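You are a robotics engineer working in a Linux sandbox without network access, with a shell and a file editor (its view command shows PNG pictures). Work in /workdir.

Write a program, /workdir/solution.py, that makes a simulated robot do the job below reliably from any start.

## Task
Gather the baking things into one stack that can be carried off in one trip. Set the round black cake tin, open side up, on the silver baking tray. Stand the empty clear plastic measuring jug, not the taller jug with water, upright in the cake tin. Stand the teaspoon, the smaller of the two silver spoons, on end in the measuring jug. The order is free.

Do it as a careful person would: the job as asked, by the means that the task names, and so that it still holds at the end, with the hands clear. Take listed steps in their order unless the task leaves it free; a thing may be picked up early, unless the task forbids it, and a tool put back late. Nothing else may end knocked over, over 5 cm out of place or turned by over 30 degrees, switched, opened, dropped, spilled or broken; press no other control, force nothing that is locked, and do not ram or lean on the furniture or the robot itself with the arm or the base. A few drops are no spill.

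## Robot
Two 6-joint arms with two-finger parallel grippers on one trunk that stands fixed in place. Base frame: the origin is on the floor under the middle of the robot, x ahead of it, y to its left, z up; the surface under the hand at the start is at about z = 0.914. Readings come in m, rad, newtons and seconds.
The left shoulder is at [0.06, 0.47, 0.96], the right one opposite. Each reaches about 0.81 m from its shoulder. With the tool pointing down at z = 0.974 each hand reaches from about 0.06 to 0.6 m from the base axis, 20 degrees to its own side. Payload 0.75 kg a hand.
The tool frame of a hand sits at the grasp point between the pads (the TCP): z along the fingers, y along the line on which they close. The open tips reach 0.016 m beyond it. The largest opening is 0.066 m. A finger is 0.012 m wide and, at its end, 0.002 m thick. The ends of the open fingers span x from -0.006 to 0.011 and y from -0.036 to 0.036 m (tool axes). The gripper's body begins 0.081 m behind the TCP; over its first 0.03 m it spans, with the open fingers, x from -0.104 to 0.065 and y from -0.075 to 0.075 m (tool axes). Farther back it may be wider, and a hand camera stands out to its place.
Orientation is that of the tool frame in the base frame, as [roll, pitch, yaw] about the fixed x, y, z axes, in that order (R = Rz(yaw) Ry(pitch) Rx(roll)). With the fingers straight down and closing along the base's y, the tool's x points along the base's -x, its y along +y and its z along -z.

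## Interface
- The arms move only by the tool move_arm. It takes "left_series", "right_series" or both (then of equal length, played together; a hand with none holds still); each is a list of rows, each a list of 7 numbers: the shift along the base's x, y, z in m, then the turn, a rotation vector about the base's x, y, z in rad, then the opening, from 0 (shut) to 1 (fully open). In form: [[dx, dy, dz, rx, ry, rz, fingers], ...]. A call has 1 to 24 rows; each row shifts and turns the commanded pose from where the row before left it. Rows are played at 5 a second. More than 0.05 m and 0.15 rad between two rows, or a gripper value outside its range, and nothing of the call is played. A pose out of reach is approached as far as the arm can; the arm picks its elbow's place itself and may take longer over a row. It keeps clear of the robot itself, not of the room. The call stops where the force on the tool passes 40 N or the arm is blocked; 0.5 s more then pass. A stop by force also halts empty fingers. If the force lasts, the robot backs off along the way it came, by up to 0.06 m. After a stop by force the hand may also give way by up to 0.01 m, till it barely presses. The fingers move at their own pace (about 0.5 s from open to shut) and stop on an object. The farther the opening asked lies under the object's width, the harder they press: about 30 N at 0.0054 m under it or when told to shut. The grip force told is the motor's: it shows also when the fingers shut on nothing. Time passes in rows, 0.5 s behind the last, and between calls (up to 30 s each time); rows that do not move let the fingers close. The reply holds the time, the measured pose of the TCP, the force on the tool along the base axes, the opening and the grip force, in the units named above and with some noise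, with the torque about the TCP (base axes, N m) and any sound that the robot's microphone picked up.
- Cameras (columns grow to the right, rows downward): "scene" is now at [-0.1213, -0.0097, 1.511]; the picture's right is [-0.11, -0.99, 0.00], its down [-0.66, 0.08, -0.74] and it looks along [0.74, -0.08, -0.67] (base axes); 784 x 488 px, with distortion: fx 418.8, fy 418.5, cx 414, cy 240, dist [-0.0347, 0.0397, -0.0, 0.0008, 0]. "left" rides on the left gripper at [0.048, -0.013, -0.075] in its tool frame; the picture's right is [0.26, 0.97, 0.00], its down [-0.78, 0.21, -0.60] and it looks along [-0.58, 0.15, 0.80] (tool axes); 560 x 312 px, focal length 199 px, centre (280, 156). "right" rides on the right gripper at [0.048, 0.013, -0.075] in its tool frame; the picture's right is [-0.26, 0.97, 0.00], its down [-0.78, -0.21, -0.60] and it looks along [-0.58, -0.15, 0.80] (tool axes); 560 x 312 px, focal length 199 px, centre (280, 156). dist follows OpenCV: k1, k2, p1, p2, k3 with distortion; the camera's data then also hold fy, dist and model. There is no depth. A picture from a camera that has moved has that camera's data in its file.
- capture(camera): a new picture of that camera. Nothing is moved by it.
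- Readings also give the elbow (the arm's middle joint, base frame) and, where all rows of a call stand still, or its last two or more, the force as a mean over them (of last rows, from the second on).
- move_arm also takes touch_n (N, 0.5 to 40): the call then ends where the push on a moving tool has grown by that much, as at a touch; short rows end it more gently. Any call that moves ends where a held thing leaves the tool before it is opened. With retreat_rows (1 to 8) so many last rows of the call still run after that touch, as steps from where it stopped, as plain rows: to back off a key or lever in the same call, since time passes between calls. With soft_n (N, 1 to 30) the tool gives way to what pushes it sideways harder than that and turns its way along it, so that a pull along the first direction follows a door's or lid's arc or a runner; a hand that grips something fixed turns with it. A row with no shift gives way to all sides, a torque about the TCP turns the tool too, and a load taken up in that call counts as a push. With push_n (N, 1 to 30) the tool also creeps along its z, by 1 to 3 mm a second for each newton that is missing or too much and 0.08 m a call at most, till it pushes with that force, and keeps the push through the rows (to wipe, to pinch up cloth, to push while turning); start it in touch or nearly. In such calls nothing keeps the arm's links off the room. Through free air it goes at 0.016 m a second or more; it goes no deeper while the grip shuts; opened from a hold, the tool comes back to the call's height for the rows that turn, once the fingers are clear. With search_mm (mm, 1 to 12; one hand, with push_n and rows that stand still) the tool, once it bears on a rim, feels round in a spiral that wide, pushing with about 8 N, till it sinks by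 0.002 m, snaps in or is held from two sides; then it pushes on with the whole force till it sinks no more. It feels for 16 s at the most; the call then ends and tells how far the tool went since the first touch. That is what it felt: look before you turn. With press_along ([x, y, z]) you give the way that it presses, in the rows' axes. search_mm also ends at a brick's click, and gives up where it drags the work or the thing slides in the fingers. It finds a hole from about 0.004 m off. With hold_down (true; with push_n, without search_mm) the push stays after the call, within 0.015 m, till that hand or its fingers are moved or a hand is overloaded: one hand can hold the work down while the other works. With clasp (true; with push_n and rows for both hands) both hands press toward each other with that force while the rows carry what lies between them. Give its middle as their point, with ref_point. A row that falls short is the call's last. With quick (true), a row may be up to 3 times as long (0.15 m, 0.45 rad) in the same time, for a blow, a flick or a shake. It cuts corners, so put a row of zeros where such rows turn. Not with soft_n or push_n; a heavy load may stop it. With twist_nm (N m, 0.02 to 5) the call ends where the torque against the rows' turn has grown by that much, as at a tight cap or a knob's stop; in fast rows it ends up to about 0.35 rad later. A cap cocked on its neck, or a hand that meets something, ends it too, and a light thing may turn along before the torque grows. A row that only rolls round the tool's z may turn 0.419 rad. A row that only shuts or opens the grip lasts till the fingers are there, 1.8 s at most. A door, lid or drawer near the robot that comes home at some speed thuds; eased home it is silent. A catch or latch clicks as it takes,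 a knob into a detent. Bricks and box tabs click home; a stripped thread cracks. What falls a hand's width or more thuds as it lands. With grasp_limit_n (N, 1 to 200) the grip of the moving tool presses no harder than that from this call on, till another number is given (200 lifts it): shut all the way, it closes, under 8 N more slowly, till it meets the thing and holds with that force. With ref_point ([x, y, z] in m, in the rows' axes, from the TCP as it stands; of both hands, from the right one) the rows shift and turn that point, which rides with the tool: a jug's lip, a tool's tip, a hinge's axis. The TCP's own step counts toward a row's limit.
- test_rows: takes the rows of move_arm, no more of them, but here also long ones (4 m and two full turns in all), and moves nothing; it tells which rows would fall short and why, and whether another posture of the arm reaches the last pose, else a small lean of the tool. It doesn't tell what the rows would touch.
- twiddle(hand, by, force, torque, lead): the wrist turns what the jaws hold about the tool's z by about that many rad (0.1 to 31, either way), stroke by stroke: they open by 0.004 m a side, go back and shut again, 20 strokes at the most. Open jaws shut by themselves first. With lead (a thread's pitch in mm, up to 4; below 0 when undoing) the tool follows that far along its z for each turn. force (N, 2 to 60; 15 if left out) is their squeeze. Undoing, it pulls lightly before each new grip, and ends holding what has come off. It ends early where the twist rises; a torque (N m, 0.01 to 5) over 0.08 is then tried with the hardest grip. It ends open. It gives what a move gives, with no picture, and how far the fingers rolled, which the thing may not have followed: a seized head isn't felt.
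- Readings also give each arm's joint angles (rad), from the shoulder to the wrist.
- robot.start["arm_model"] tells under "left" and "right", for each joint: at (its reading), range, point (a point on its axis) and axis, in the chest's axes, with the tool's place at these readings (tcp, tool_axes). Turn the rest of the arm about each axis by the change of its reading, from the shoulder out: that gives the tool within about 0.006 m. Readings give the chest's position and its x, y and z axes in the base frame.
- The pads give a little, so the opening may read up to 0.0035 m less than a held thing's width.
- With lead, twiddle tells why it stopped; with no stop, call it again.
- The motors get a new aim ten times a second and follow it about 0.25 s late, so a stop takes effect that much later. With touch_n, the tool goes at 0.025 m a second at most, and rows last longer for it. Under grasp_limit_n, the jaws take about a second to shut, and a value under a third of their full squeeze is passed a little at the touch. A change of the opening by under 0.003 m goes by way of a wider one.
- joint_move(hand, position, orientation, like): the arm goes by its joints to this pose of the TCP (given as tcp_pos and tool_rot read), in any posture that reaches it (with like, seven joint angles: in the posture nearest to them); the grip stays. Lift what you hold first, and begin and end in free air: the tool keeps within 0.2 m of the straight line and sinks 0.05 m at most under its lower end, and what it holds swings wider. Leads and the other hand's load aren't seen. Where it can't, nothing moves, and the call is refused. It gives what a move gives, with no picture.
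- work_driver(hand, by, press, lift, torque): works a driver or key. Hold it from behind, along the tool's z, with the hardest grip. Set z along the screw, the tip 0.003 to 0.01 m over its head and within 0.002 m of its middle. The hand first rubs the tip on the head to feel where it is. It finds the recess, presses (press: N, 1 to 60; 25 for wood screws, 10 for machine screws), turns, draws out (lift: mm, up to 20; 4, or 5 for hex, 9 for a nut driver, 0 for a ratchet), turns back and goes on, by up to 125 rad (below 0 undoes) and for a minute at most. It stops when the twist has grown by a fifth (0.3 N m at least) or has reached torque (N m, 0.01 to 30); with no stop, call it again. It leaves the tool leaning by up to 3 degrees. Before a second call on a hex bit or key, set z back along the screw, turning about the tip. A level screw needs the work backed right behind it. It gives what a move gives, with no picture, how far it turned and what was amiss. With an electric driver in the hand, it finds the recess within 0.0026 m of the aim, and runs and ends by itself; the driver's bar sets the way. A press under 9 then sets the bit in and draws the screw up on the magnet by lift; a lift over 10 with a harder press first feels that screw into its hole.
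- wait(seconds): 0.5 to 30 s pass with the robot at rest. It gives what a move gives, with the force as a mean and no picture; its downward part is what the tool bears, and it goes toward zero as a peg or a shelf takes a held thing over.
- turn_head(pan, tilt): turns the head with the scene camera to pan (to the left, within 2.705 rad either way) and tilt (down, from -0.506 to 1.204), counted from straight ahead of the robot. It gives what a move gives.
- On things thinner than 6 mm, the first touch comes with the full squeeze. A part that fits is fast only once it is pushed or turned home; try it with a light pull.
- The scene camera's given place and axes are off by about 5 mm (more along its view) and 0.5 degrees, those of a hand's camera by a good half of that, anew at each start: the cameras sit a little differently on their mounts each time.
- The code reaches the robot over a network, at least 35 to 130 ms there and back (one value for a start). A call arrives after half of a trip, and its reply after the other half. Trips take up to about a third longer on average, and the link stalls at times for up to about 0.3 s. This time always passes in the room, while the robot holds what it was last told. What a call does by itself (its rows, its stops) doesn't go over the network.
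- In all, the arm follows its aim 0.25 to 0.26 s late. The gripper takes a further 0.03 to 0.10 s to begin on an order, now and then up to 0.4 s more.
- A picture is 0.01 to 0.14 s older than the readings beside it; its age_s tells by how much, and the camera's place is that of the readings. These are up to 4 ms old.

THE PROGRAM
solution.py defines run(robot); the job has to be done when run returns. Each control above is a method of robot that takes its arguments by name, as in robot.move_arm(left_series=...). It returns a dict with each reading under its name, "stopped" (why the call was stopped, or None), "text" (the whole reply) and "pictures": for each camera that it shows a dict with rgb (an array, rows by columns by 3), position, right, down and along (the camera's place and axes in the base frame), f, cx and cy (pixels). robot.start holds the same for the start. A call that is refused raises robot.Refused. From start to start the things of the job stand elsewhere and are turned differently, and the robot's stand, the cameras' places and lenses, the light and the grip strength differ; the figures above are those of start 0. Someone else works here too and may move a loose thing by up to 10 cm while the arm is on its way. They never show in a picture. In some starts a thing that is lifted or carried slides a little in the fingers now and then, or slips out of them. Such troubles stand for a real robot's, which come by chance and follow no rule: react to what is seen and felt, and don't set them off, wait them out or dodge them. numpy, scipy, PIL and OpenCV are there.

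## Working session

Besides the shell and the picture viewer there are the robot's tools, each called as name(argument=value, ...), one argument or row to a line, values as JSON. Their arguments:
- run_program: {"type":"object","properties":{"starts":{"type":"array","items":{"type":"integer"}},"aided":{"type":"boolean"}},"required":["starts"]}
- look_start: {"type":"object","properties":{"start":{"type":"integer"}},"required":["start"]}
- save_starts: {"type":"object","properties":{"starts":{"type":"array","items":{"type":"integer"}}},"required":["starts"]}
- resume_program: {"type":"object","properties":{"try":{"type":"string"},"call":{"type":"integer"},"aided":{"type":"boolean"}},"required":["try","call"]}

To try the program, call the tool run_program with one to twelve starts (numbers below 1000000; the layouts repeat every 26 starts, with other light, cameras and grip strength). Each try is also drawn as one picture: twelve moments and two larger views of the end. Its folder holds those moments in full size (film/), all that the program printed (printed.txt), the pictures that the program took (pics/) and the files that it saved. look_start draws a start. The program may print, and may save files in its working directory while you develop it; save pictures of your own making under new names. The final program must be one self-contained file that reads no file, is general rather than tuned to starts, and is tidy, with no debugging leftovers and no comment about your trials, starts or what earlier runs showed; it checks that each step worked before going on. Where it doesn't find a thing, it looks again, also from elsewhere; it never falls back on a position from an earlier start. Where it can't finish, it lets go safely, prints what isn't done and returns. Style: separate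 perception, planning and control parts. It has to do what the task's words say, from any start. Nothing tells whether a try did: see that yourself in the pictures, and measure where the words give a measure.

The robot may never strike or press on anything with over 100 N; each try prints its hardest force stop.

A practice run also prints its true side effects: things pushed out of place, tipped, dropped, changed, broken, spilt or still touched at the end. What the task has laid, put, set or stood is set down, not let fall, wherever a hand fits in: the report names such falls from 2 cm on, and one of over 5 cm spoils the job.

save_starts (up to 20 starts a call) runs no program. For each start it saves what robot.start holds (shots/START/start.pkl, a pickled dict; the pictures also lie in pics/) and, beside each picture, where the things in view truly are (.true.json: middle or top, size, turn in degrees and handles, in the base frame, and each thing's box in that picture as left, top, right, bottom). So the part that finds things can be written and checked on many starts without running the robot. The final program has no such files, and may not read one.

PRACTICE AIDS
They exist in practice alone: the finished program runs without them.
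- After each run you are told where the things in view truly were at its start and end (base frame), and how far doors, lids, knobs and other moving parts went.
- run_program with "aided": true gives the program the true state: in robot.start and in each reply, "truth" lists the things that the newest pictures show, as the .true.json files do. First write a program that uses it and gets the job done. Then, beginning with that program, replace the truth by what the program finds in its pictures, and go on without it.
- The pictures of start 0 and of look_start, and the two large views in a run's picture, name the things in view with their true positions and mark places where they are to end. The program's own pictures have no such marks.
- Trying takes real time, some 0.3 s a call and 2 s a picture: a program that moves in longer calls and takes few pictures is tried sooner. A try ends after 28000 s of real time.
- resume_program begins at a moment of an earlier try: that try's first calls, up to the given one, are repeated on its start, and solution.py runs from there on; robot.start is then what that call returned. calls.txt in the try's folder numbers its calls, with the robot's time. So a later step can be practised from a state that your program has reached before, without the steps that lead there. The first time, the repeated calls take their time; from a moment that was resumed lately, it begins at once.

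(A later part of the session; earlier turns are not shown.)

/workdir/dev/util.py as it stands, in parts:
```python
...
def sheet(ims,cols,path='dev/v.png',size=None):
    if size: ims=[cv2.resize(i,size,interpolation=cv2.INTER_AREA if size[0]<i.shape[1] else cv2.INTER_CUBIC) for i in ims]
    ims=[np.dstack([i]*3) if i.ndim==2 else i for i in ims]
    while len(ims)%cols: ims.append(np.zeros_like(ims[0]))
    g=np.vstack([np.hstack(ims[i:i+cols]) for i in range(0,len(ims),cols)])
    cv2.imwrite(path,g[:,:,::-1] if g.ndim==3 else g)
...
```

```bash
cd /workdir && cat src/c_percep.py; cat dev/z_debug.py
```

```text
# ============================== perception ==============================

class View:
    """A picture with its camera model and a mask of the pixels that nothing is known to hide."""

    def __init__(self, picture):
        self.rgb = np.asarray(picture["rgb"])
        self.position = np.array(picture["position"], float)
        u, _, vt = np.linalg.svd(np.stack([picture["right"], picture["down"], picture["along"]], 1))
        self.axes = u @ vt
        self.focal = np.array([picture["f"], picture.get("fy", picture["f"])], float)
        self.centre = np.array([picture["cx"], picture["cy"]], float) - 0.5
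        self.dist = np.array(picture.get("dist", np.zeros(5)), float)
        self.usable = np.zeros(self.rgb.shape[:2], np.uint8)
        self.usable[5:-5, 5:-5] = 1
        self.log = np.log(self.rgb.astype(np.float32) + 10)
        self.known_slopes = {}

    def distort(self, xy):
        k1, k2, p1, p2, k3 = self.dist
        x, y = xy[..., 0], xy[..., 1]
        r2 = np.minimum(x * x + y * y, 3.0)
        radial = 1 + r2 * (k1 + r2 * (k2 + r2 * k3))
        return np.stack([x * radial + 2 * p1 * x * y + p2 * (r2 + 2 * x * x),
                         y * radial + 2 * p2 * x * y + p1 * (r2 + 2 * y * y)], -1)

    def project(self, points):
        local = (np.asarray(points) - self.position) @ self.axes
        xy = np.clip(local[..., :2] / np.maximum(local[..., 2:], 1e-3), -20, 20)
        return self.distort(xy) * self.focal + self.centre

    def scale(self, point):
        """Pixels per metre at a point."""
        return self.focal[0] / max((point - self.position) @ self.axes[:, 2], 0.03)

    def slopes(self, tint, blur):
        """The tinted picture's slopes to the right and downward."""
        if (tint, blur) not in self.known_slopes:
            image = self.log @ np.array(tint, np.float32)
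            self.known_slopes[tint, blur] = [blur * ndimage.gaussian_filter(image, blur, order=o) for o in ((0, 1), (1, 0))]
        return self.known_slopes[tint, blur]

    def without(self, solids, margin):
        """A copy in which the given convex solids, grown by margin pixels, are masked out."""
        hidden = np.zeros_like(self.usable)
        for corners in solids:
            ahead = corners[(corners - self.position) @ self.axes[:, 2] > 0.005]
            if len(ahead) > 2:
                cv2.fillConvexPoly(hidden, cv2.convexHull(np.round(self.project(ahead)).astype(np.int32)), 1)
        view = copy.copy(self)
        view.usable = self.usable * (cv2.dilate(hidden, np.ones((2 * margin + 1,) * 2, np.uint8)) == 0)
        return view


def sample(image, pixels, order=1):
    return ndimage.map_coordinates(image, [pixels[..., 1], pixels[..., 0]], order=order, mode="nearest")


def peaks(positions, scores, apart, count):
    """Indices of the best scores that lie some way apart."""
    chosen = []
    for i in np.argsort(-scores)[:3000]:
        if all(length(positions[i] - positions[j]) > apart for j in chosen):
            chosen.append(i)
            if len(chosen) == count:
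                break
    return chosen


def area_points(spacing, z, around=None, radius=0.0):
    """A level grid over the work area, or over a disc around a point."""
    if around is None:
        return grid(np.arange(*WORK_AREA[0], spacing), np.arange(*WORK_AREA[1], spacing), [z])
    steps = np.arange(-int(radius / spacing), int(radius / spacing) + 1) * spacing
    offsets = grid(steps, steps, [0.0])
    return flat(around) + z * UP + offsets[length(offsets) <= radius]


def best_of(places):
    return max(places, key=lambda place: place.match)


def outline_samples(view, shape, positions, axes, n):
    """For each position: outline points, their pixels, inward picture normals, visibility and usability."""
    points, tangents, inward, seen = shape.outline((view.position - positions) @ axes, n)
    points = positions[:, None] + points @ axes.T
    pixels = view.project(points)
    along = view.project(points + 1e-3 * tangents @ axes.T) - pixels
    normals = unit(np.stack([-along[..., 1], along[..., 0]], -1) + 1e-9)
    normals *= np.sign(np.sum(normals * (view.project(points + 1e-3 * inward @ axes.T) - pixels), -1, keepdims=True))
    return points, pixels, normals, seen, seen & (sample(view.usable, pixels, 0) > 0)


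def edge_agreement(slope_images, pixels, normals):
    """1 where the picture rises clearly along the normal, 0 where it is flat or rises another way."""
    slope = np.stack([sample(image, pixels) for image in slope_images], -1)
    return (np.sum(slope * normals, -1) / np.hypot(length(slope), 0.012)) ** 3


def outline_match(view, shape, positions, axes, blur, n=40):
    """How well the picture's edges follow the outline at each of the positions, from -1 to 1."""
    scores = []
    for i in range(0, len(positions), 2000):
        _, pixels, normals, seen, usable = outline_samples(view, shape, positions[i:i + 2000], axes, n)
        agreement = edge_agreement(view.slopes(shape.tint, blur), pixels, normals)
        scores.append(np.sum(agreement * usable, 1) / np.maximum(usable.sum(1), 0.6 * seen.sum(1)))
    return np.concatenate(scores)


def nearest_edges(view, shape, place, reach):
    """Outline points, how fast each crosses its edge as it moves, that edge's distance in pixels and its strength."""
    points, pixels, normals, _, usable = outline_samples(view, shape, place.position[None], place.axes, 100)
    points, pixels, normals = points[usable], pixels[usable], normals[usable]
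    steps = np.arange(-reach, reach + 0.01, 0.2)
    probes = pixels[:, None] + steps[:, None] * normals[:, None]
    rise = sum(sample(image, probes) * normals[:, k, None] for k, image in enumerate(view.slopes(shape.tint, 0.8)))
    rise = ndimage.gaussian_filter1d(rise, 2.5, axis=1)
    best = np.argmax(rise * np.exp(-0.5 * (steps / reach) ** 2), 1)
    strength = np.clip(rise[np.arange(len(best)), best] / 0.03, 0, 1) * (best > 0) * (best < len(steps) - 1)
    rates = np.stack([np.sum((view.project(points + 1e-4 * e) - pixels) * normals, -1) / 1e-4 for e in np.eye(3)], 1)
    return points, rates, steps[best], strength


def fit_outline(views, shape, guess, spread, prior=None, pivot=None, reaches=(6, 4, 3, 2, 2)):
    """Moves guess onto the pictures' edges. Spread tells how far it may shift, and turn about pivot, from prior."""
    prior = prior or guess
    pivot = prior.position if pivot is None else pivot
    stiffness = np.asarray(spread, float) ** -2

    def placed(x):
        swing = turn(x[3:])
        return Place(pivot + swing @ (prior.position - pivot) + x[:3], swing @ prior.axes)

    x = np.concatenate([np.zeros(3), rotvec_of(guess.axes @ prior.axes.T)])
    x[:3] = guess.position - placed(x).position
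    for reach in reaches:
        points, rates, distance, strength = map(np.concatenate, zip(*(nearest_edges(v, shape, placed(x), reach) for v in views)))
        jacobian = np.hstack([rates, np.cross(points - pivot - x[:3], rates)])
        change = np.zeros(6)
        for tolerance in np.array([1.0, 0.6, 0.35, 0.3]) * reach:
            weight = 0.45 * strength / (1 + ((distance - jacobian @ change) / tolerance) ** 2) ** 2
            change = np.linalg.solve(jacobian.T @ (weight[:, None] * jacobian) + np.diag(stiffness),
                                     jacobian.T @ (weight * distance) - stiffness * x)
        x = x + change
    place = placed(x)
    place.match = np.mean([outline_match(view, shape, place.position[None], place.axes, 1.0, 100) for view in views])
    return place


STANDING = (0.05, 0.05, 0.0005, 0.002, 0.002, 0.3)


def find_vessel(view, vessel, z=COUNTER_Z, around=None, radius=0.0):
    """The best match for a vessel that stands upright at height z."""
    positions = area_points(0.01 if around is None else 0.006, z, around, radius)
    scores = outline_match(view, vessel, positions, np.eye(3), 1.8)
    fit = best_of(fit_outline([view], vessel, Place(positions[i]), STANDING) for i in peaks(positions, scores, 0.02, 5))
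    return Place(fit.position, match=fit.match)


def find_tray(view, around=None, radius=0.0):
    positions = area_points(0.016, COUNTER_Z, around, radius)
    yaws = np.radians(np.arange(-90, 90, 6))
    scores = np.array([outline_match(view, TRAY, positions, about(2, yaw), 3.0, 24) for yaw in yaws])
    guesses = [Place(positions[i], about(2, yaws[np.argmax(scores[:, i])])) for i in peaks(positions, scores.max(0), 0.02, 10)]
    fit = best_of(fit_outline([view], TRAY, guess, (0.05, 0.05, 0.006, 0.002, 0.002, 0.3), reaches=(10, 7, 5, 3, 2, 2))
                  for guess in guesses)
    return Place(fit.position, about(2, fit.yaw), fit.match)


def past(view, shape, place):
    """The view without what a thing covers."""
    return view.without([place.to_base(shape.hull())], 3)


def into_tin(view, tin):
    return view.without(tin.to_base(TIN.near_wall(tin.to_own(view.position))), 2)


def find_jug(view, tin):
    """The measuring jug with the way its handle points, whether it stands on the counter or in the tin."""
    outside, inside = past(view, TIN, tin), into_tin(view, tin)
    jug = best_of([find_vessel(outside, JUG), find_vessel(inside, JUG, tin.position[2] + TIN.floor, tin.position, 0.05)])
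    return with_handle([inside], jug, np.inf)


def find_from_hand(view, shape, expected, tcp):
    """Finds a thing in a hand camera's view, which may be off by a shift and by a turn about the TCP."""
    across = np.linalg.svd((expected.position + UP * shape.height / 2 - view.position)[None])[2][1:]
    steps = np.linspace(-0.045, 0.045, 19)
    positions = expected.position + grid(steps, steps) @ across
    scores = outline_match(view, shape, positions, expected.axes, 2.5)
    return best_of(fit_outline([view], shape, Place(positions[i], expected.axes), (0.012, 0.012, 0.008, 0.03, 0.03, 0.03),
                               expected, tcp, (12, 9, 6, 4, 3, 2, 2)) for i in peaks(positions, scores, 0.009, 8))


def find_held(views, vessel, expected, tcp, play):
    """Finds a vessel that hangs from the TCP, up to about play metres sideways from where it is expected."""
    steps = np.linspace(-2.5, 2.5, 11) * play
    positions = expected.position + grid(steps, steps, np.arange(-0.042, 0.02, 0.006))
    scores = sum(outline_match(view, vessel, positions, expected.axes, 2.0) for view in views)
    return best_of(fit_outline(views, vessel, Place(positions[i], expected.axes), (play, play, 0.012, 0.07, 0.07, 0.05),
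                               expected, tcp, (8, 6, 4, 3, 2, 2)) for i in peaks(positions, scores, 0.011, 8))


HANDLE_YAWS = np.radians(np.arange(-180, 180, 2.0))


def handle_evidence(view, jug):
    """For each of HANDLE_YAWS, how clearly the view shows both edges of the jug's handle there."""
    axes = jug.axes @ about(2, HANDLE_YAWS - jug.yaw)
    tangent = unit(np.gradient(JUG_HANDLE, axis=0))
    centre = jug.position + np.einsum("mij,nj->mni", axes, JUG_HANDLE)
    thin = np.einsum("mij,nj->mni", axes, np.cross(tangent, [0, 1, 0]))
    across = unit(np.cross(np.einsum("mij,nj->mni", axes, tangent), centre - view.position))
    half = np.hypot(JUG_HANDLE_SECTION[0] * np.sum(across * thin, -1), JUG_HANDLE_SECTION[1] * np.sum(across * axes[:, None, :, 1], -1))
    slope_images, sides = view.slopes(PALE, 1.0), []
    for side in (-1, 1):
        pixels = view.project(centre + side * half[..., None] * across)
        agreement = edge_agreement(slope_images, pixels, unit(view.project(centre) - pixels + 1e-9))
        sides.append(np.mean(agreement * sample(view.usable, pixels, 0), 1))
    return np.minimum(*sides)


def with_handle(views, jug, doubt):
    """The jug turned about its axis to where its handle shows, within about doubt radians."""
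    evidence = sum(handle_evidence(view, jug) for view in views) - (wrap(HANDLE_YAWS - jug.yaw) / doubt) ** 2
    return Place(jug.position, jug.axes @ about(2, HANDLE_YAWS[np.argmax(evidence)] - jug.yaw), jug.match)


class Silhouettes:
    """What a view shows of narrow things that are greyer than the counter's wood. Shadows do not count."""

    def __init__(self, view, point, least_share=0.8):
        self.view, self.scale, self.least_share = view, view.scale(point), least_share
        log = np.log(ndimage.gaussian_filter(view.rgb.astype(np.float32), (0.5, 0.5, 0)) + 3)
        grey = log @ np.array([-1.5, 1.0, 0.5], np.float32)
        smooth, wide, long = cv2.medianBlur(grey, 5), int(0.05 * self.scale) + 1, int(0.11 * self.scale)
        ground = ndimage.grey_opening(smooth, (wide, wide))
        pixels = view.project(area_points(0.01, COUNTER_Z, point, 0.3))
        wood = np.percentile(sample(ground, pixels)[sample(view.usable, pixels, 0) > 0], 20)
        self.usable = view.usable * (ground < wood + 0.3)
        for end in np.round(long * level(np.radians(np.arange(0, 180, 5)))[:, :2]).astype(int):
            line = cv2.line(np.zeros((2 * long + 1,) * 2, np.uint8), (long - end).tolist(), (long + end).tolist(), 1)
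            ground = np.maximum(ground, cv2.dilate(cv2.erode(smooth, line, borderValue=-9), line[::-1, ::-1]))
        self.image = np.clip((np.abs(grey - ground - 0.02) - 0.04) / 0.14, 0, 1)

    def matcher(self, spoon, blur):
        """A function that correlates the silhouettes with a spoon lying at each of some positions and axes."""
        points, wanted = spoon.pattern(1.5 * blur, blur)
        image = ndimage.gaussian_filter(self.image, blur * self.scale)

        def match(positions, axes):
            pixels = self.view.project(riding(positions, axes, points))
            weight = sample(self.usable, pixels, 0) + 1e-6
            share = weight.mean(1)
            weight /= weight.sum(1, keepdims=True)
            seen = sample(image, pixels)
            seen = seen - np.sum(weight * seen, 1, keepdims=True)
            model = wanted - np.sum(weight * wanted, 1, keepdims=True)
            spread = np.sqrt((np.sum(weight * seen ** 2, 1) + 0.08 ** 2) * np.sum(weight * model ** 2, 1))
            return np.sum(weight * seen * model, 1) / spread * np.minimum(1, share / self.least_share)

        return match


def climb(score, steps, rounds):
    """Pattern search from zero for the parameters that score best; score rates rows of parameters."""
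    moves = grid(*[[0.0, -s, s] if s else [0.0] for s in steps])
    x, value = np.zeros(len(steps)), 0.0
    for _ in range(6 * rounds):
        values = score(x + moves)
        best = np.argmax(values)
        x, value = x + moves[best], values[best]
        if best == 0:
            moves, rounds = moves / 2, rounds - 1
            if not rounds:
                break
    return x, value


def slid(spoon, x):
    """Positions and axes of a lying spoon after rows of shifts along and across it and turns."""
    return spoon.position + x[:, :2] @ spoon.axes.T[:2], about(2, x[:, 2]) @ spoon.axes


def fit_spoon(silhouettes, spoon, guess):
    """Slides and turns a lying spoon onto the picture."""
    match = silhouettes.matcher(spoon, max(0.8 / silhouettes.scale, 0.001))
    x, value = climb(lambda x: match(*slid(guess, x)), (0.004, 0.002, 0.04), 3)
    (position,), (axes,) = slid(guess, x[None])
    return Place(position, axes, value)


def find_teaspoon(view, around=None, radius=0.0):
    """The best match for a lying spoon, leaving out those that the bigger spoon's shape explains better."""
    sites = area_points(0.006, COUNTER_Z + SPOON_BOWL[2], around, radius)
    silhouettes = Silhouettes(view, sites.mean(0))
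    ring = level(np.arange(12) * np.pi / 6)
    inner, outer = (sample(silhouettes.image * silhouettes.usable, view.project(sites[:, None] + r * ring)).mean(1) for r in (0.008, 0.03))
    match = silhouettes.matcher(TEASPOON, 0.003)
    axes = about(2, np.radians(np.arange(0, 360, 4)))
    guesses = []
    for site in sites[peaks(sites, inner - outer, 0.005, 150)]:
        scores = match(site - axes @ SPOON_BOWL, axes)
        best = np.argmax(scores)
        guesses.append(Place(site - axes[best] @ SPOON_BOWL, axes[best], scores[best]))
    found = []
    for i in peaks(np.array([g.position for g in guesses]), np.array([g.match for g in guesses]), 0.015, 6):
        small = fit_spoon(silhouettes, TEASPOON, guesses[i])
        big = fit_spoon(silhouettes, BIG_SPOON, small.shifted(-0.018 * small.axes[:, 0]))
        found.append(small if small.match > big.match else Place(small.position, small.axes))
    return best_of(found)


def find_teaspoon_handle(view, expected):
    """The teaspoon in a close view, which shows its handle and little of its bowl."""
    silhouettes = Silhouettes(view, expected.position, least_share=0.35)
    steps = np.linspace(-0.018, 0.018, 13)
    positions, axes = slid(expected, grid(steps, steps, [-0.08, 0, 0.08]))
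    best = np.argmax(silhouettes.matcher(TEASPOON, 0.003)(positions, axes))
    return fit_spoon(silhouettes, TEASPOON, Place(positions[best], axes[best]))


def spoon_evidence(before, after, jug):
    """The largest share of a line from the jug's floor to its wall along which two views from one place differ."""
    old, new = (ndimage.gaussian_filter(view.log - np.median(view.log, (0, 1)), (0.6, 0.6, 0)) for view in (before, after))
    beyond = np.maximum(new - ndimage.maximum_filter(old, (3, 3, 1)), ndimage.minimum_filter(old, (3, 3, 1)) - new)
    changed = ndimage.maximum_filter(beyond.max(-1) > 0.06, 3)
    x, y, heading, slant = grid(*[np.linspace(-0.04, 0.04, 9)] * 2, np.radians(np.arange(0, 360, 15)), np.arange(0.1, 0.9, 0.07)).T
    feet = np.stack([x, y, np.full_like(x, JUG.floor)], -1)
    along = np.sin(slant)[:, None] * level(heading) + np.outer(np.cos(slant), UP)
    lines = feet[:, None] + np.linspace(0, 2 * TEASPOON.half_length, 40)[:, None] * along[:, None]
    lines = lines[np.abs(length(flat(lines[:, -1])) - JUG.top + 0.008) < 0.01]
    return sample(changed.astype(np.uint8), after.project(jug.to_base(lines)), 0).mean(1).max()


import pickle, sys, traceback
_out = open('out.txt', 'w'); _log = []; _truth = {}; _job = []; _ev = []
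def _note(*a): print(*a, file=_out, flush=True)
def _mm(v): return ','.join(str(int(round(x * 1000))) for x in v)
def _fmt(x):
    if isinstance(x, Place): return f"<{_mm(x.position)} y{np.degrees(x.yaw):.0f} t{np.degrees(x.tilt):.0f} m{x.match:.2f}>"
    if isinstance(x, (tuple, list)): return ' '.join(_fmt(y) for y in x)
    if isinstance(x, np.ndarray): return _mm(x) if x.size < 4 else f"best {np.degrees(HANDLE_YAWS[np.argmax(x)]):.0f} {x.max():.2f}"
    if isinstance(x, float): return f"{x:.3f}"
    return getattr(x, 'name', str(x))
_depth = [0]
def _trace(name):
    f = globals().get(name)
    if f is None: return
    def g(*a, **k):
        _depth[0] += 1
        try: r = f(*a, **k)
        finally: _depth[0] -= 1
        if not _depth[0]: _note('  =', name, ' '.join(x.name for x in a if hasattr(x, 'name')), _fmt(r))
        return r
    globals()[name] = g
for _n in [n for n in list(globals()) if n.startswith(('find_', 'sight_', 'fit_', 'track_'))] + 'spoon_evidence with_handle plan_transfer plan_spoon_grip plan_insertion plan_spoon_shift plan_righting'.split(): _trace(_n)
class _Robot:
    def __init__(self, r): self.r = r; self.start = r.start; self.Refused = r.Refused; self.n = 0; self.see(r.start); self.cmd = {s: np.array(r.start[s + '_tcp_pos']) for s in ('left', 'right')}
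    def see(self, rep):
        ch = []
        for t in rep.get('truth') or []:
            k = {'cake tin': 'tin', 'baking tray': 'tray', 'teaspoon': 'spoon', 'measuring jug': 'jug'}.get(t['name'])
            if not k: continue
            if 'top' in t: k = 'jb'
            v = (np.array(t.get('centre', t.get('top'))), t['yaw'], t.get('tilt', 0), t.get('foot_top_z', [0])[0])
            o = _truth.get(k)
            if o is None or np.abs(o[0] - v[0]).max() > 0.0005 or o[1:] != v[1:]:
                ch.append(f"{k}[{_mm(v[0])}]" if k == 'jb' else f"{k}[{_mm(v[0])} y{v[1]:.0f} t{v[2]} f{v[3]*1000:.0f}]")
            _truth[k] = v
        return ' '.join(ch)
    def __getattr__(self, name):
        def call(**k):
            rep = getattr(self.r, name)(**k); self.n += 1
            st = [f.name for f in traceback.extract_stack()[:-1] if f.name not in ('play', 'g')][-3:]
            ch = self.see(rep)
            if name == 'capture':
                pic = dict(rep['pictures'][k['camera']]); pic['rgb'] = cv2.imencode('.png', np.asarray(pic['rgb']))[1]
                j = _job[0]
                _log.append(dict(n=self.n, cam=k['camera'], tag='/'.join(st), pic=pic, truth=dict(_truth),
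                                 things={s.name: (p.position.copy(), p.axes.copy()) for s, p in j.things.items()},
                                 arms={a.side: (a.reading.position, a.reading.axes, a.shift_error, a.turn_error, a.width) for a in j.arms}))
                _note(self.n, 'PIC', len(_log) - 1, k['camera'], '/'.join(st), ch)
            elif name == 'move_arm':
                s = 'left' if 'left_series' in k else 'right'
                self.cmd[s] = self.cmd[s] + np.array(k[s + '_series'])[:, :3].sum(0)
                if rep['stopped']: self.cmd[s] = np.array(rep[s + '_tcp_pos'])
                _note(self.n, rep['clock'], s[0], '/'.join(st[-2:]), _mm(rep[s + '_tcp_pos']), 'off', _mm(rep[s + '_tcp_pos'] - self.cmd[s]), 'Fz', rep[s + '_contact_force'][2], 'w', round(rep[s + '_grip_width'] * 1000, 1),
                      (rep['stopped'] or '').replace('stopped in ', '').replace('the force on the tool changed by as much as was asked', 'TOUCH').split(';')[0],
                      *[f"{a}:{b}" for a, b in rep.items() if 'sound' in a or 'hear' in a], ch)
                _ev.append(dict(n=self.n, side=s, tag='/'.join(f.name for f in traceback.extract_stack()), pos=np.array(rep[s + '_tcp_pos']), rot=rep[s + '_tool_rot'], w=rep[s + '_grip_width'], F=rep[s + '_contact_force'], stop=rep['stopped'], truth=dict(_truth),
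                                err=[(a.shift_error, a.turn_error) for a in _job[0].arms if a.side == s][0]))
            return rep
        return call
_init = Job.__init__
def _i(self, robot): _init(self, robot); _job.append(self)
Job.__init__ = _i
_sb = Setback.__init__
def _s(self, *a): _sb(self, *a); _note('SETBACK', *a)
Setback.__init__ = _s
_run = run
def run(robot):
    r = _Robot(robot); _note('start', {k: (_mm(v[0]), v[1]) for k, v in _truth.items()})
    try: _run(r)
    except Exception: _note(traceback.format_exc()); print(traceback.format_exc()[-150:])
    pickle.dump(_log, open('log.pkl', 'wb')); pickle.dump(_ev, open('ev.pkl', 'wb'))
```

```bash
cd /workdir && cat dev/rep.py dev/pv.py dev/util.py; ls runs/011_start12; wc runs/011_start12/out.txt
```

```text
"""compact report of runs: python3 -m dev.rep PREFIX"""
from dev.util import *
import re
from scipy.spatial.transform import Rotation
mm=lambda v:','.join(str(int(round(x*1000))) for x in np.atleast_1d(v))
for d in sorted(sum((glob.glob(f'runs/{p}*') for p in sys.argv[1:]),[]),key=lambda d:(d[:8],int(d.split('start')[1]))):
    E=pickle.load(open(d+'/ev.pkl','rb')); txt=open(d+'/out.txt').read(); o=[]
    for i,e in enumerate(E):
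        T=e['truth']; 
        if not T or i<2: continue
        P=E[i-1]['truth']; R=Rotation.from_euler('xyz',e['rot']).as_matrix(); h=-R[:2,0]/np.linalg.norm(R[:2,0]); H=np.array([h,[-h[1],h[0]]])
        near=lambda: min(('tin','jug'),key=lambda k:abs(np.linalg.norm(T[k][0][:2]-e['pos'][:2])-(.1 if k=='tin' else .06))+abs(e['pos'][2]-(.96 if k=='tin' else 1.04)))
        if 'pinch/set_opening' in e['tag']:
            k=near(); kk='jb' if k=='jug' else k; Q=E[i-3]['truth']
            o.append(f"{k} push {mm(H@(T[kk][0]-Q[kk][0])[:2])} t{T[k][2]} e {mm(H@e['err'][0][:2])},{mm(e['err'][0][2])} w{e['w']*1e3:.1f}")
        if 'set_down/let_go/set_opening' in e['tag']:
            k=near(); o.append(f"fall {mm(P[k][0][2]-T[k][0][2])} t{P[k][2]} F{E[i-1]['F'][2]:.0f}")
        if 'stand_spoon/let_go/set_opening' in e['tag']:
            F=E[-1]['truth']; j0=[x for x in E[:i] if 'take_spoon' in x['tag']][-1]['truth']
            o.append(f"spoon fall {mm(P['spoon'][0][2]-F['spoon'][0][2])} t{P['spoon'][2]}>{F['spoon'][2]} at {mm(H@(P['spoon'][0]-j0['jb'][0])[:2])} jug t{P['jug'][2]} moved {mm(np.linalg.norm(F['jb'][0]-j0['jb'][0]))}")
        if 'shut_on_surface/set_opening' in e['tag']: o.append(f"sp z{mm(e['pos'][2])} F{e['F'][2]:.0f} w{e['w']*1e3:.1f}")
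    print(d[5:],' | '.join(o))
    x=re.findall(r'SETBACK (.*)',txt)+re.findall(r'(spoon_evidence .*)',txt)+re.findall(r'(\w*Error.*)',txt)
    print('    hand',' '.join(re.findall(r'find_from_hand .* m0?(.\d+)>',txt)),'; held',' '.join(re.findall(r'find_held .* m0?(.\d+)>',txt)),';','; '.join(y[:70] for y in x))
"""usage: run:idx[:x,y,z[:zoom]] ..."""
from dev.util import *
G=source(); ims=[]; C={}
for a in sys.argv[1:]:
    f=a.split(':'); L=C.setdefault(f[0],None) or load(f[0]); C[f[0]]=L; e=L[int(f[1])]; im=e['pic']['rgb']
    if len(f)>2:
        v=G['View'](e['pic']); k=float(f[3]) if len(f)>3 else 1.5
        im=crop(im,v.project(np.array(eval(f[2]))),int(560/k),int(312/k))
    ims.append(lab(cv2.resize(im,(560,312),interpolation=cv2.INTER_CUBIC),f'{f[0]} {f[1]}'))
sheet(ims,min(3,len(ims)))
import cv2,numpy as np,pickle,glob,sys,json
def source():
    G={}
    exec(compile(''.join(open(f).read() for f in sorted(glob.glob('/workdir/src/*.py'))),'sol','exec'),G); return G
def sheet(ims,cols,path='dev/v.png',size=None):
    if size: ims=[cv2.resize(i,size,interpolation=cv2.INTER_AREA if size[0]<i.shape[1] else cv2.INTER_CUBIC) for i in ims]
    ims=[np.dstack([i]*3) if i.ndim==2 else i for i in ims]
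    while len(ims)%cols: ims.append(np.zeros_like(ims[0]))
    g=np.vstack([np.hstack(ims[i:i+cols]) for i in range(0,len(ims),cols)])
    cv2.imwrite(path,g[:,:,::-1] if g.ndim==3 else g)
def lab(im,t):
    im=np.ascontiguousarray(im).copy(); cv2.putText(im,str(t),(4,16),0,0.55,(255,255,0),1,cv2.LINE_AA); return im
def up(im,k): return cv2.resize(im,None,fx=k,fy=k,interpolation=cv2.INTER_CUBIC)
def dots(im,px,k,col=(0,255,0),r=1):
    for p in px:
        if np.abs(p).max()<3000: cv2.circle(im,tuple(int(v) for v in np.round((p+0.5)*k-0.5)),r,col,-1)
    return im
def draw(G,view,shape,place,im=None,col=(0,255,0),k=2):
    if im is None: im=up(view.rgb,k)
    _,px,n,seen,us=G['outline_samples'](view,shape,place.position[None],place.axes,60)[:5]
    dots(im,px[seen&~us],k,(255,0,0)); return dots(im,px[us],k,col)
def load(run):
    L=pickle.load(open(f'/workdir/runs/{run}/log.pkl','rb'))
    for e in L:
        if np.asarray(e['pic']['rgb']).ndim<3: e['pic']['rgb']=cv2.imdecode(e['pic']['rgb'],1)
    return L
def crop(im,c,w,h):
    x=int(np.clip(c[0]-w/2,0,im.shape[1]-w)); y=int(np.clip(c[1]-h/2,0,im.shape[0]-h)); return im[y:y+h,x:x+w]
def norm(a,lo=None,hi=None):
    lo=np.percentile(a,1) if lo is None else lo; hi=np.percentile(a,99) if hi is None else hi
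    return (np.clip((a-lo)/(hi-lo),0,1)*255).astype(np.uint8)
calls.txt
ev.pkl
film
film.png
log.pkl
out.txt
pics
printed.txt
solution.py
  228  2045 13634 runs/011_start12/out.txt
```

```bash
cd /workdir && grep -n "find_teaspoon" runs/011_start12/out.txt | head -3; awk '/find_teaspoon /{f=1} f' runs/011_start12/out.txt | head -75 | cut -c1-190
```

```text
98:  = find_teaspoon  <323,349,914 y105 t0 m0.92>
101:  = find_teaspoon  <334,340,914 y103 t0 m0.79>
106:  = find_teaspoon_handle  <335,324,914 y105 t0 m0.72>
  = find_teaspoon  <323,349,914 y105 t0 m0.92>
53 89.9 l travel/move 326,324,1018 off 0,4,5 Fz 6.3 w 37.9  
54 PIC 22 left take_spoon/hand_view/look 
  = find_teaspoon  <334,340,914 y103 t0 m0.79>
  = plan_spoon_grip  <-52,1,18 y174 t151 m0.00>
55 99.8 l travel/move 342,289,974 off -4,4,2 Fz -1.7 w 37.9  
56 101.1 l settle/move 347,287,965 off -2,2,3 Fz 5.6 w 37.9  
57 PIC 23 left take_spoon/hand_view/look 
  = find_teaspoon_handle  <335,324,914 y105 t0 m0.72>
58 103.3 l settle/move 346,277,946 off -3,5,1 Fz -1.2 w 37.9  
59 104.4 l settle/move 347,273,946 off -3,5,0 Fz -0.9 w 37.9  
60 105.7 l take_spoon/touch_down 349,271,944 off 0,0,0 Fz -1.7 w 37.9 row 3 (left hand): TOUCH 
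61 108.2 l take_spoon/touch_down 348,272,928 off 0,0,0 Fz -1.9 w 37.9 row 8 (left hand): TOUCH 
62 109.3 l take_spoon/shut_on_surface 348,271,926 off 1,-1,5 Fz 9.1 w 20.0  
63 110.3 l shut_on_surface/set_opening 349,271,926 off 1,-1,4 Fz 5.4 w 0.0  
SETBACK the teaspoon was not gripped
64 111.4 l let_go/set_opening 344,270,926 off -3,-2,5 Fz 12.0 w 37.0  
65 113.4 l rise/move 349,253,985 off -2,-1,-11 Fz -7.1 w 38.2  tin[440,89,955 y155 t0 f918] jug[450,92,994 y-150 t0 f922]
66 116.5 l travel/move 250,598,1217 off 7,3,-4 Fz -2.8 w 66.1  
67 PIC 24 scene survey/viewpoints/scene 
  = find_vessel cake tin <433,88,914 y0 t0 m0.88>
  = find_tray  <474,86,914 y0 t0 m0.97>
  = find_vessel cake tin <429,87,918 y0 t0 m0.91>
  = find_jug  <454,97,922 y-148 t0 m0.69>
  = find_teaspoon  <323,349,914 y105 t0 m0.92>
68 126.0 l travel/move 322,320,1024 off 0,-1,6 Fz 5.9 w 38.1  
69 PIC 25 left take_spoon/hand_view/look 
  = find_teaspoon  <335,340,914 y103 t0 m0.80>
  = plan_spoon_grip  <-52,1,18 y174 t151 m0.00>
70 136.0 l travel/move 342,291,973 off -4,1,2 Fz -0.3 w 38.1  
71 137.3 l settle/move 347,288,964 off -3,-1,3 Fz 1.6 w 38.1  
72 PIC 26 left take_spoon/hand_view/look 
  = find_teaspoon_handle  <334,324,914 y102 t0 m0.75>
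73 139.5 l settle/move 345,275,948 off -2,1,4 Fz 2.6 w 38.1  
74 140.8 l take_spoon/touch_down 345,275,944 off 0,0,0 Fz -4.5 w 38.1 row 3 (left hand): TOUCH 
75 143.2 l take_spoon/touch_down 346,272,926 off 0,0,0 Fz 1.7 w 37.9 row 8 (left hand): TOUCH 
76 144.3 l take_spoon/shut_on_surface 346,273,926 off 0,1,6 Fz 8.0 w 20.0  
77 145.3 l shut_on_surface/set_opening 346,272,926 off 0,1,6 Fz 4.6 w 0.0  spoon[329,359,921 y107 t0 f914]
SETBACK the teaspoon was not gripped
78 146.4 l let_go/set_opening 343,272,926 off -3,0,6 Fz 6.6 w 37.3  
79 148.4 l rise/move 348,255,988 off 0,1,-7 Fz -6.6 w 38.1  
80 151.5 l travel/move 246,594,1216 off 5,1,-1 Fz -5.5 w 65.9  
81 PIC 27 scene survey/viewpoints/scene 
  = find_vessel cake tin <433,88,914 y0 t0 m0.87>
  = find_tray  <474,86,914 y0 t0 m0.97>
  = find_vessel cake tin <429,87,918 y0 t0 m0.91>
  = find_jug  <454,97,922 y-148 t0 m0.70>
  = find_teaspoon  <320,357,914 y106 t0 m0.90>
82 160.6 l travel/move 323,330,1022 off 2,-1,6 Fz 5.7 w 38.1  
83 PIC 28 left take_spoon/hand_view/look 
  = find_teaspoon  <331,348,914 y104 t0 m0.79>
  = plan_spoon_grip  <-52,1,18 y174 t151 m0.00>
84 170.1 l travel/move 339,301,975 off -2,3,5 Fz -1.2 w 38.1  
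85 171.4 l settle/move 344,295,963 off -1,1,5 Fz 1.7 w 38.1  
86 PIC 29 left take_spoon/hand_view/look 
  = find_teaspoon_handle  <331,330,914 y103 t0 m0.74>
87 173.7 l settle/move 343,281,947 off -1,3,4 Fz 0.8 w 38.1  
88 175.1 l take_spoon/touch_down 344,279,942 off 0,0,0 Fz -3.4 w 38.1 row 4 (left hand): TOUCH 
89 177.4 l take_spoon/touch_down 343,278,926 off 0,0,0 Fz -2.2 w 38.1 row 7 (left hand): TOUCH 
90 178.5 l take_spoon/shut_on_surface 343,278,926 off 0,0,6 Fz 12.7 w 19.8  
91 179.6 l shut_on_surface/set_opening 343,279,926 off 0,0,6 Fz 5.1 w 0.0  
SETBACK the teaspoon was not gripped
92 180.6 l let_go/set_opening 342,278,926 off -2,0,6 Fz 12.0 w 37.2  
93 182.7 l rise/move 345,262,984 off 0,2,-11 Fz -8.0 w 38.1  
94 185.7 l travel/move 248,594,1219 off 6,3,-2 Fz -6.4 w 66.3  
95 PIC 30 scene survey/viewpoints/scene 
  = find_vessel cake tin <433,88,914 y0 t0 m0.88>
  = find_tray  <474,86,914 y0 t0 m0.97>
  = find_vessel cake tin <429,87,918 y0 t0 m0.91>
  = find_jug  <454,97,922 y-148 t0 m0.69>
  = find_teaspoon  <320,358,914 y106 t0 m0.90>
96 194.2 l travel/move 322,332,1023 off 1,1,7 Fz 6.2 w 38.1  
97 PIC 31 left take_spoon/hand_view/look 
  = find_teaspoon  <331,348,914 y105 t0 m0.81>
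  = plan_spoon_grip  <-52,1,18 y174 t151 m0.00>
```

```bash
cd /workdir && awk '/find_teaspoon /{f=1} f' runs/011_start2/out.txt | head -48 | cut -c1-190
```

```text
  = find_teaspoon  <377,426,914 y140 t0 m0.88>
72 122.0 l travel/move 392,405,1018 off -1,1,5 Fz 7.2 w 38.0  
73 PIC 32 left take_spoon/hand_view/look 
  = find_teaspoon  <385,424,914 y145 t0 m0.82>
  = plan_spoon_grip  <-55,0,16 y0 t146 m0.00>
74 127.8 l travel/move 427,392,970 off -4,0,0 Fz -2.7 w 38.0  
75 129.1 l settle/move 431,393,963 off -3,0,1 Fz 2.1 w 38.0  
76 PIC 33 left take_spoon/hand_view/look 
  = find_teaspoon_handle  <380,420,914 y145 t0 m0.90>
77 131.2 l settle/move 427,391,947 off -1,2,3 Fz 6.1 w 38.0  
78 133.6 l take_spoon/touch_down 425,390,924 off 0,0,0 Fz -2.5 w 38.0 row 9 (left hand): TOUCH 
79 134.6 l take_spoon/shut_on_surface 424,390,925 off 0,0,6 Fz 4.0 w 19.7  
80 135.7 l shut_on_surface/set_opening 424,390,924 off 0,0,6 Fz 2.2 w 0.0  spoon[377,425,921 y141 t18 f910]
SETBACK the teaspoon was not gripped
81 136.7 l let_go/set_opening 424,390,924 off 0,0,6 Fz 3.2 w 37.9  spoon[372,418,921 y130 t16 f910]
82 138.7 l rise/move 443,377,994 off -1,0,1 Fz -4.1 w 37.9  spoon[372,418,921 y130 t18 f910]
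83 141.8 l travel/move 247,595,1210 off 4,1,1 Fz 13.0 w 66.2  
84 PIC 34 scene survey/viewpoints/scene 
  = find_vessel cake tin <446,54,914 y0 t0 m0.88>
  = find_tray  <475,54,914 y4 t0 m0.98>
  = find_vessel cake tin <442,54,918 y0 t0 m0.91>
  = find_jug  <844,673,914 y-30 t0 m0.61>
SETBACK the measuring jug or its place is out of reach
```

```bash
cd /workdir && python3 -m dev.pv 011_start12:22 011_start12:23 011_start12:26 011_start2:32 011_start2:33 011_start2:34; head -1 runs/011_start12/out.txt;  head -1 runs/011_start2/out.txt; grep -c . runs/011_start12/calls.txt
```

```text
start {'tin': ('511,-199,951', 167.0), 'tray': ('485,89,923', 0.0), 'jug': ('493,441,986', -174.0), 'spoon': ('332,351,921', 105.0), 'jb': ('508,443,918', -174.0)}
start {'tin': ('413,-307,951', -86.0), 'tray': ('477,56,923', 5.0), 'jug': ('556,367,986', -75.0), 'spoon': ('377,424,921', 143.0), 'jb': ('552,381,918', -75.0)}
133
```

View /workdir/dev/v.png

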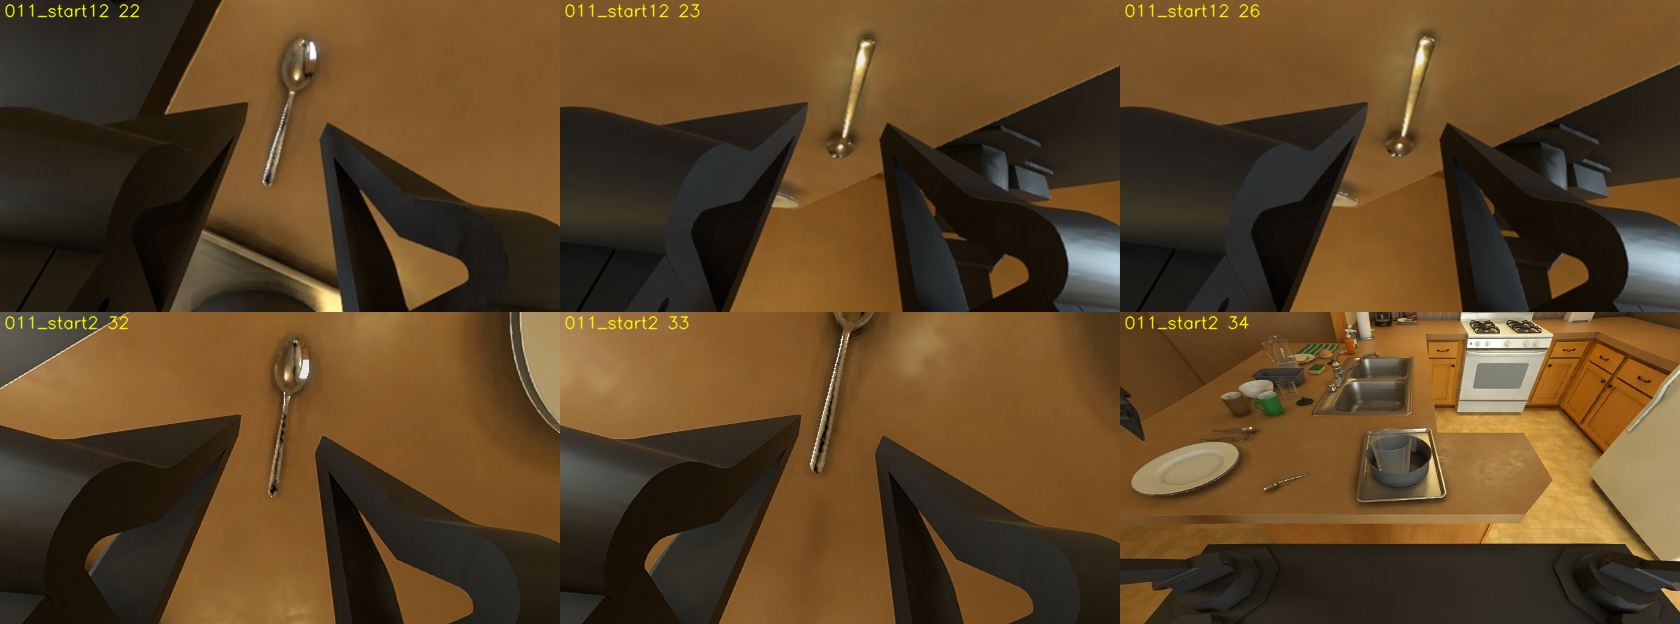

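```bash
cd /workdir && sed -n '76,80p' runs/011_start2/calls.txt | cut -c1-200; cat build.sh; cat > solution.py <<'EOF'
import numpy as np
def run(robot):
    def show(t, r):
        sp=[x for x in r.get('truth') or [] if x['name']=='teaspoon']
        print(t, r['clock'], np.round(np.array(r['left_tcp_pos'])*1000,1), r['left_contact_force'], r['left_grip_width'], r['stopped'], sp and (sp[0]['centre'], sp[0].get('tilt')))
    show('s', robot.start); print('arm_model' in robot.start)
    Z=lambda o,n:[[0,0,0,0,0,0,o/0.066]]*n
    r=robot.move_arm(left_series=Z(0.038,2),push_n=3,press_along=[0,0,-1]); show('p',r); print(r['text'][:300])
    r=robot.move_arm(left_series=Z(0.038,6),push_n=3,press_along=[0,0,-1]); show('p',r)
    r=robot.move_arm(left_series=Z(0.038,6),push_n=3,press_along=[0,0,-1]); show('p',r)
    r=robot.capture(camera='left'); show('c',r)
    r=robot.move_arm(left_series=Z(0.014,6),push_n=3,press_along=[0,0,-1]); show('p',r)
    r=robot.move_arm(left_series=Z(0.0,4),push_n=3,press_along=[0,0,-1]); show('p',r)
    r=robot.capture(camera='left'); show('c',r)
    r=robot.move_arm(left_series=[[0,0,0.012,0,0,0,0]]*5); show('u',r)
    r=robot.capture(camera='left'); show('c',r)
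EOF
```

```text
76 129.2 s capture
77 131.2 s move_arm
78 133.6 s move_arm
79 134.6 s move_arm
80 135.7 s move_arm
#!/bin/sh
cd /workdir; cat src/*.py > solution.py; [ "$1" = final ] || cat dev/z_debug.py >> solution.py; python3 -m py_compile solution.py
```

resume_program(
  try="011_start2",
  call=77,
  aided=true,
)

```text
start 2: the program crashed; ended at 136 s after 4 calls; force stops 0; side effects: none; picture: runs/012_start2/film.png
truly, at the start (base frame, m): cake tin middle [0.413, -0.307, 0.951], turned -86.0 degrees; baking tray middle [0.477, 0.056, 0.923], turned 5.0 degrees; measuring jug middle [0.556, 0.367, 0.986], turned -75.0 degrees; teaspoon middle [0.377, 0.424, 0.921], turned 143.0 degrees; measuring jug top [0.552, 0.381, 0.918], turned -75.0 degrees
truly, at the end (base frame, m): cake tin middle [0.444, 0.055, 0.955], turned -88.0 degrees; baking tray middle [0.477, 0.056, 0.923], turned 5.0 degrees; measuring jug middle [0.44, 0.063, 0.994], turned -43.0 degrees; teaspoon middle [0.377, 0.424, 0.921], turned 143.0 degrees; measuring jug top [0.429, 0.073, 0.926], turned -43.0 degrees; dinner plate middle [0.43, 0.745, 0.933], turned -73.0 degrees; dinner plate middle [0.43, 0.745, 0.926], turned -90.0 degrees; spoon middle [0.68, 0.75, 0.923], turned -92.0 degrees
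s 131.2 [427.2 390.8 947.3] [4.8, 0.0, 6.0] 0.0379 None ([0.377, 0.424, 0.921], 0)
True
p 132.2 [426.7 390.7 945.5] [3.7, -1.4, 5.2] 0.0379 None ([0.377, 0.424, 0.921], 0)
clock: 132.2
left_tcp_pos: [0.4267, 0.3907, 0.9455]
left_tool_rot: [3.139, -0.595, 2.538]
left_contact_force: [3.7, -1.4, 5.2]
left_mean force: [4.03, -0.47, 5.72]
left_wrist_torque: [0.17, 0.32, 0.03]
left_grip_width: 0.0379
left_gripper_force: 0.2
left_joint angles: [0.302, 0.489, 0.0, 1.374, -0.1
p 134.1 [427.  390.3 936.9] [0.5, 0.5, 5.8] 0.0379 None ([0.377, 0.424, 0.921], 0)
p 135.9 [426.4 390.5 928.3] [2.6, -0.6, 5.1] 0.0379 None ([0.377, 0.424, 0.921], 0)
Traceback (most recent call last):
  File "solution.py", line 11, in run
    r=robot.capture(camera='left'); show('c',r)
                                    ~~~~^^^^^^^
  File "solution.py", line 5, in show
    print(t, r['clock'], np.round(np.array(r['left_tcp_pos'])*1000,1), r['left_contact_force'], r['left_grip_width'], r['stopped'], sp and (sp[0]['centre'], sp[0].get('tilt')))
             ~^^^^^^^^^
KeyError: 'clock'
```

```bash
cd /workdir && cat > solution.py <<'EOF'
import numpy as np
def run(robot):
    def show(t, r):
        sp=[x for x in r.get('truth') or [] if x['name']=='teaspoon']
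        print(t, r['clock'], np.round(np.array(r['left_tcp_pos'])*1000,1), r['left_contact_force'], r['left_grip_width'], r['stopped'], sp and (sp[0]['centre'], sp[0].get('tilt')))
    Z=lambda o,n,dz=0:[[0,0,dz,0,0,0,o/0.066]]*n
    P=dict(push_n=4,press_along=[0,0,-1])
    r=robot.move_arm(left_series=Z(0.038,12),**P); show('p',r); print(r['text'][-300:])
    r=robot.move_arm(left_series=Z(0.038,6),**P); show('p',r)
    r=robot.move_arm(left_series=Z(0.038,6),**P); show('p',r)
    r=robot.move_arm(left_series=Z(0.038,12),**P); show('p',r); print(r['text'][-200:])
    r=robot.capture(camera='left')
    r=robot.move_arm(left_series=Z(0.014,8),**P); show('p',r)
    r=robot.move_arm(left_series=Z(0.0,4),**P); show('p',r)
    r=robot.capture(camera='left')
    r=robot.move_arm(left_series=[[0,0,0.012,0,0,0,0]]*5); show('u',r)
    r=robot.capture(camera='left')
EOF
```

```text
(no output)
```

resume_program(
  try="011_start2",
  call=77,
  aided=true,
)

```text
start 2: the program ran to its end; ended at 147 s after 10 calls; force stops 0; side effects: teaspoon is still touched; picture: runs/013_start2/film.png
truly, at the start (base frame, m): cake tin middle [0.413, -0.307, 0.951], turned -86.0 degrees; baking tray middle [0.477, 0.056, 0.923], turned 5.0 degrees; measuring jug middle [0.556, 0.367, 0.986], turned -75.0 degrees; teaspoon middle [0.377, 0.424, 0.921], turned 143.0 degrees; measuring jug top [0.552, 0.381, 0.918], turned -75.0 degrees
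truly, at the end (base frame, m): cake tin middle [0.444, 0.055, 0.955], turned -88.0 degrees; baking tray middle [0.477, 0.056, 0.923], turned 5.0 degrees; measuring jug middle [0.44, 0.063, 0.994], turned -43.0 degrees; teaspoon middle [0.376, 0.425, 0.963], turned 146.0 degrees; measuring jug top [0.429, 0.073, 0.926], turned -43.0 degrees; dinner plate middle [0.43, 0.745, 0.933], turned -73.0 degrees; dinner plate middle [0.43, 0.745, 0.926], turned -90.0 degrees
p 134.2 [426.9 390.5 925.5] [3.0, -1.2, 5.4] 0.0379 None ([0.377, 0.424, 0.921], 0)
t_joint angles: [-0.583, -0.417, 0.0, 1.449, -0.007, 1.958, 0.002]
right_elbow: [0.0029, -0.4333, 1.259]
left joints allow a turn about the tool's z of: [2.618, -3.316]
chest position: [0.0001, 0.0, 0.96]
chest axes: [[1.0, 0.0, 0.0], [0.0, 1.0, 0.0], [0.0, 0.0, 1.0]]
head pan, tilt: [-0.002, 0.801]
p 136.1 [427.3 390.2 923.9] [6.2, -1.7, 9.4] 0.0379 None ([0.377, 0.424, 0.921], 0)
p 137.9 [427.2 390.1 923.9] [6.7, -2.1, 9.0] 0.0377 None ([0.377, 0.424, 0.921], 0)
p 140.9 [427.2 390.2 923.9] [11.8, -4.0, 10.3] 0.0377 None ([0.377, 0.424, 0.921], 0)
oints allow a turn about the tool's z of: [2.618, -3.316]
chest position: [0.0001, -0.0002, 0.96]
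chest axes: [[1.0, 0.0, 0.0], [0.0, 1.0, 0.0002], [0.0, -0.0002, 1.0]]
head pan, tilt: [-0.002, 0.801]
p 143.5 [427.1 391.1 923.2] [2.8, -0.3, 10.8] 0.0141 None ([0.379, 0.427, 0.921], 4)
p 145.1 [427.3 391.6 923. ] [7.6, -1.1, 11.1] 0.0081 None ([0.378, 0.427, 0.921], 2)
u 146.9 [424.8 390.  961.9] [0.3, 0.5, -8.5] 0.0081 None ([0.376, 0.425, 0.962], 4)
```

```bash
cd /workdir && ls runs/013_start2/pics | tail -8; python3 -c "
from dev.util import *
fs=sorted(glob.glob('runs/013_start2/pics/*left.png'))[-3:]
sheet([cv2.imread(f)[:,:,::-1] for f in fs],3)"
```

```text
104_left.json
104_left.png
108_left.json
108_left.png
110_left.json
110_left.png
```

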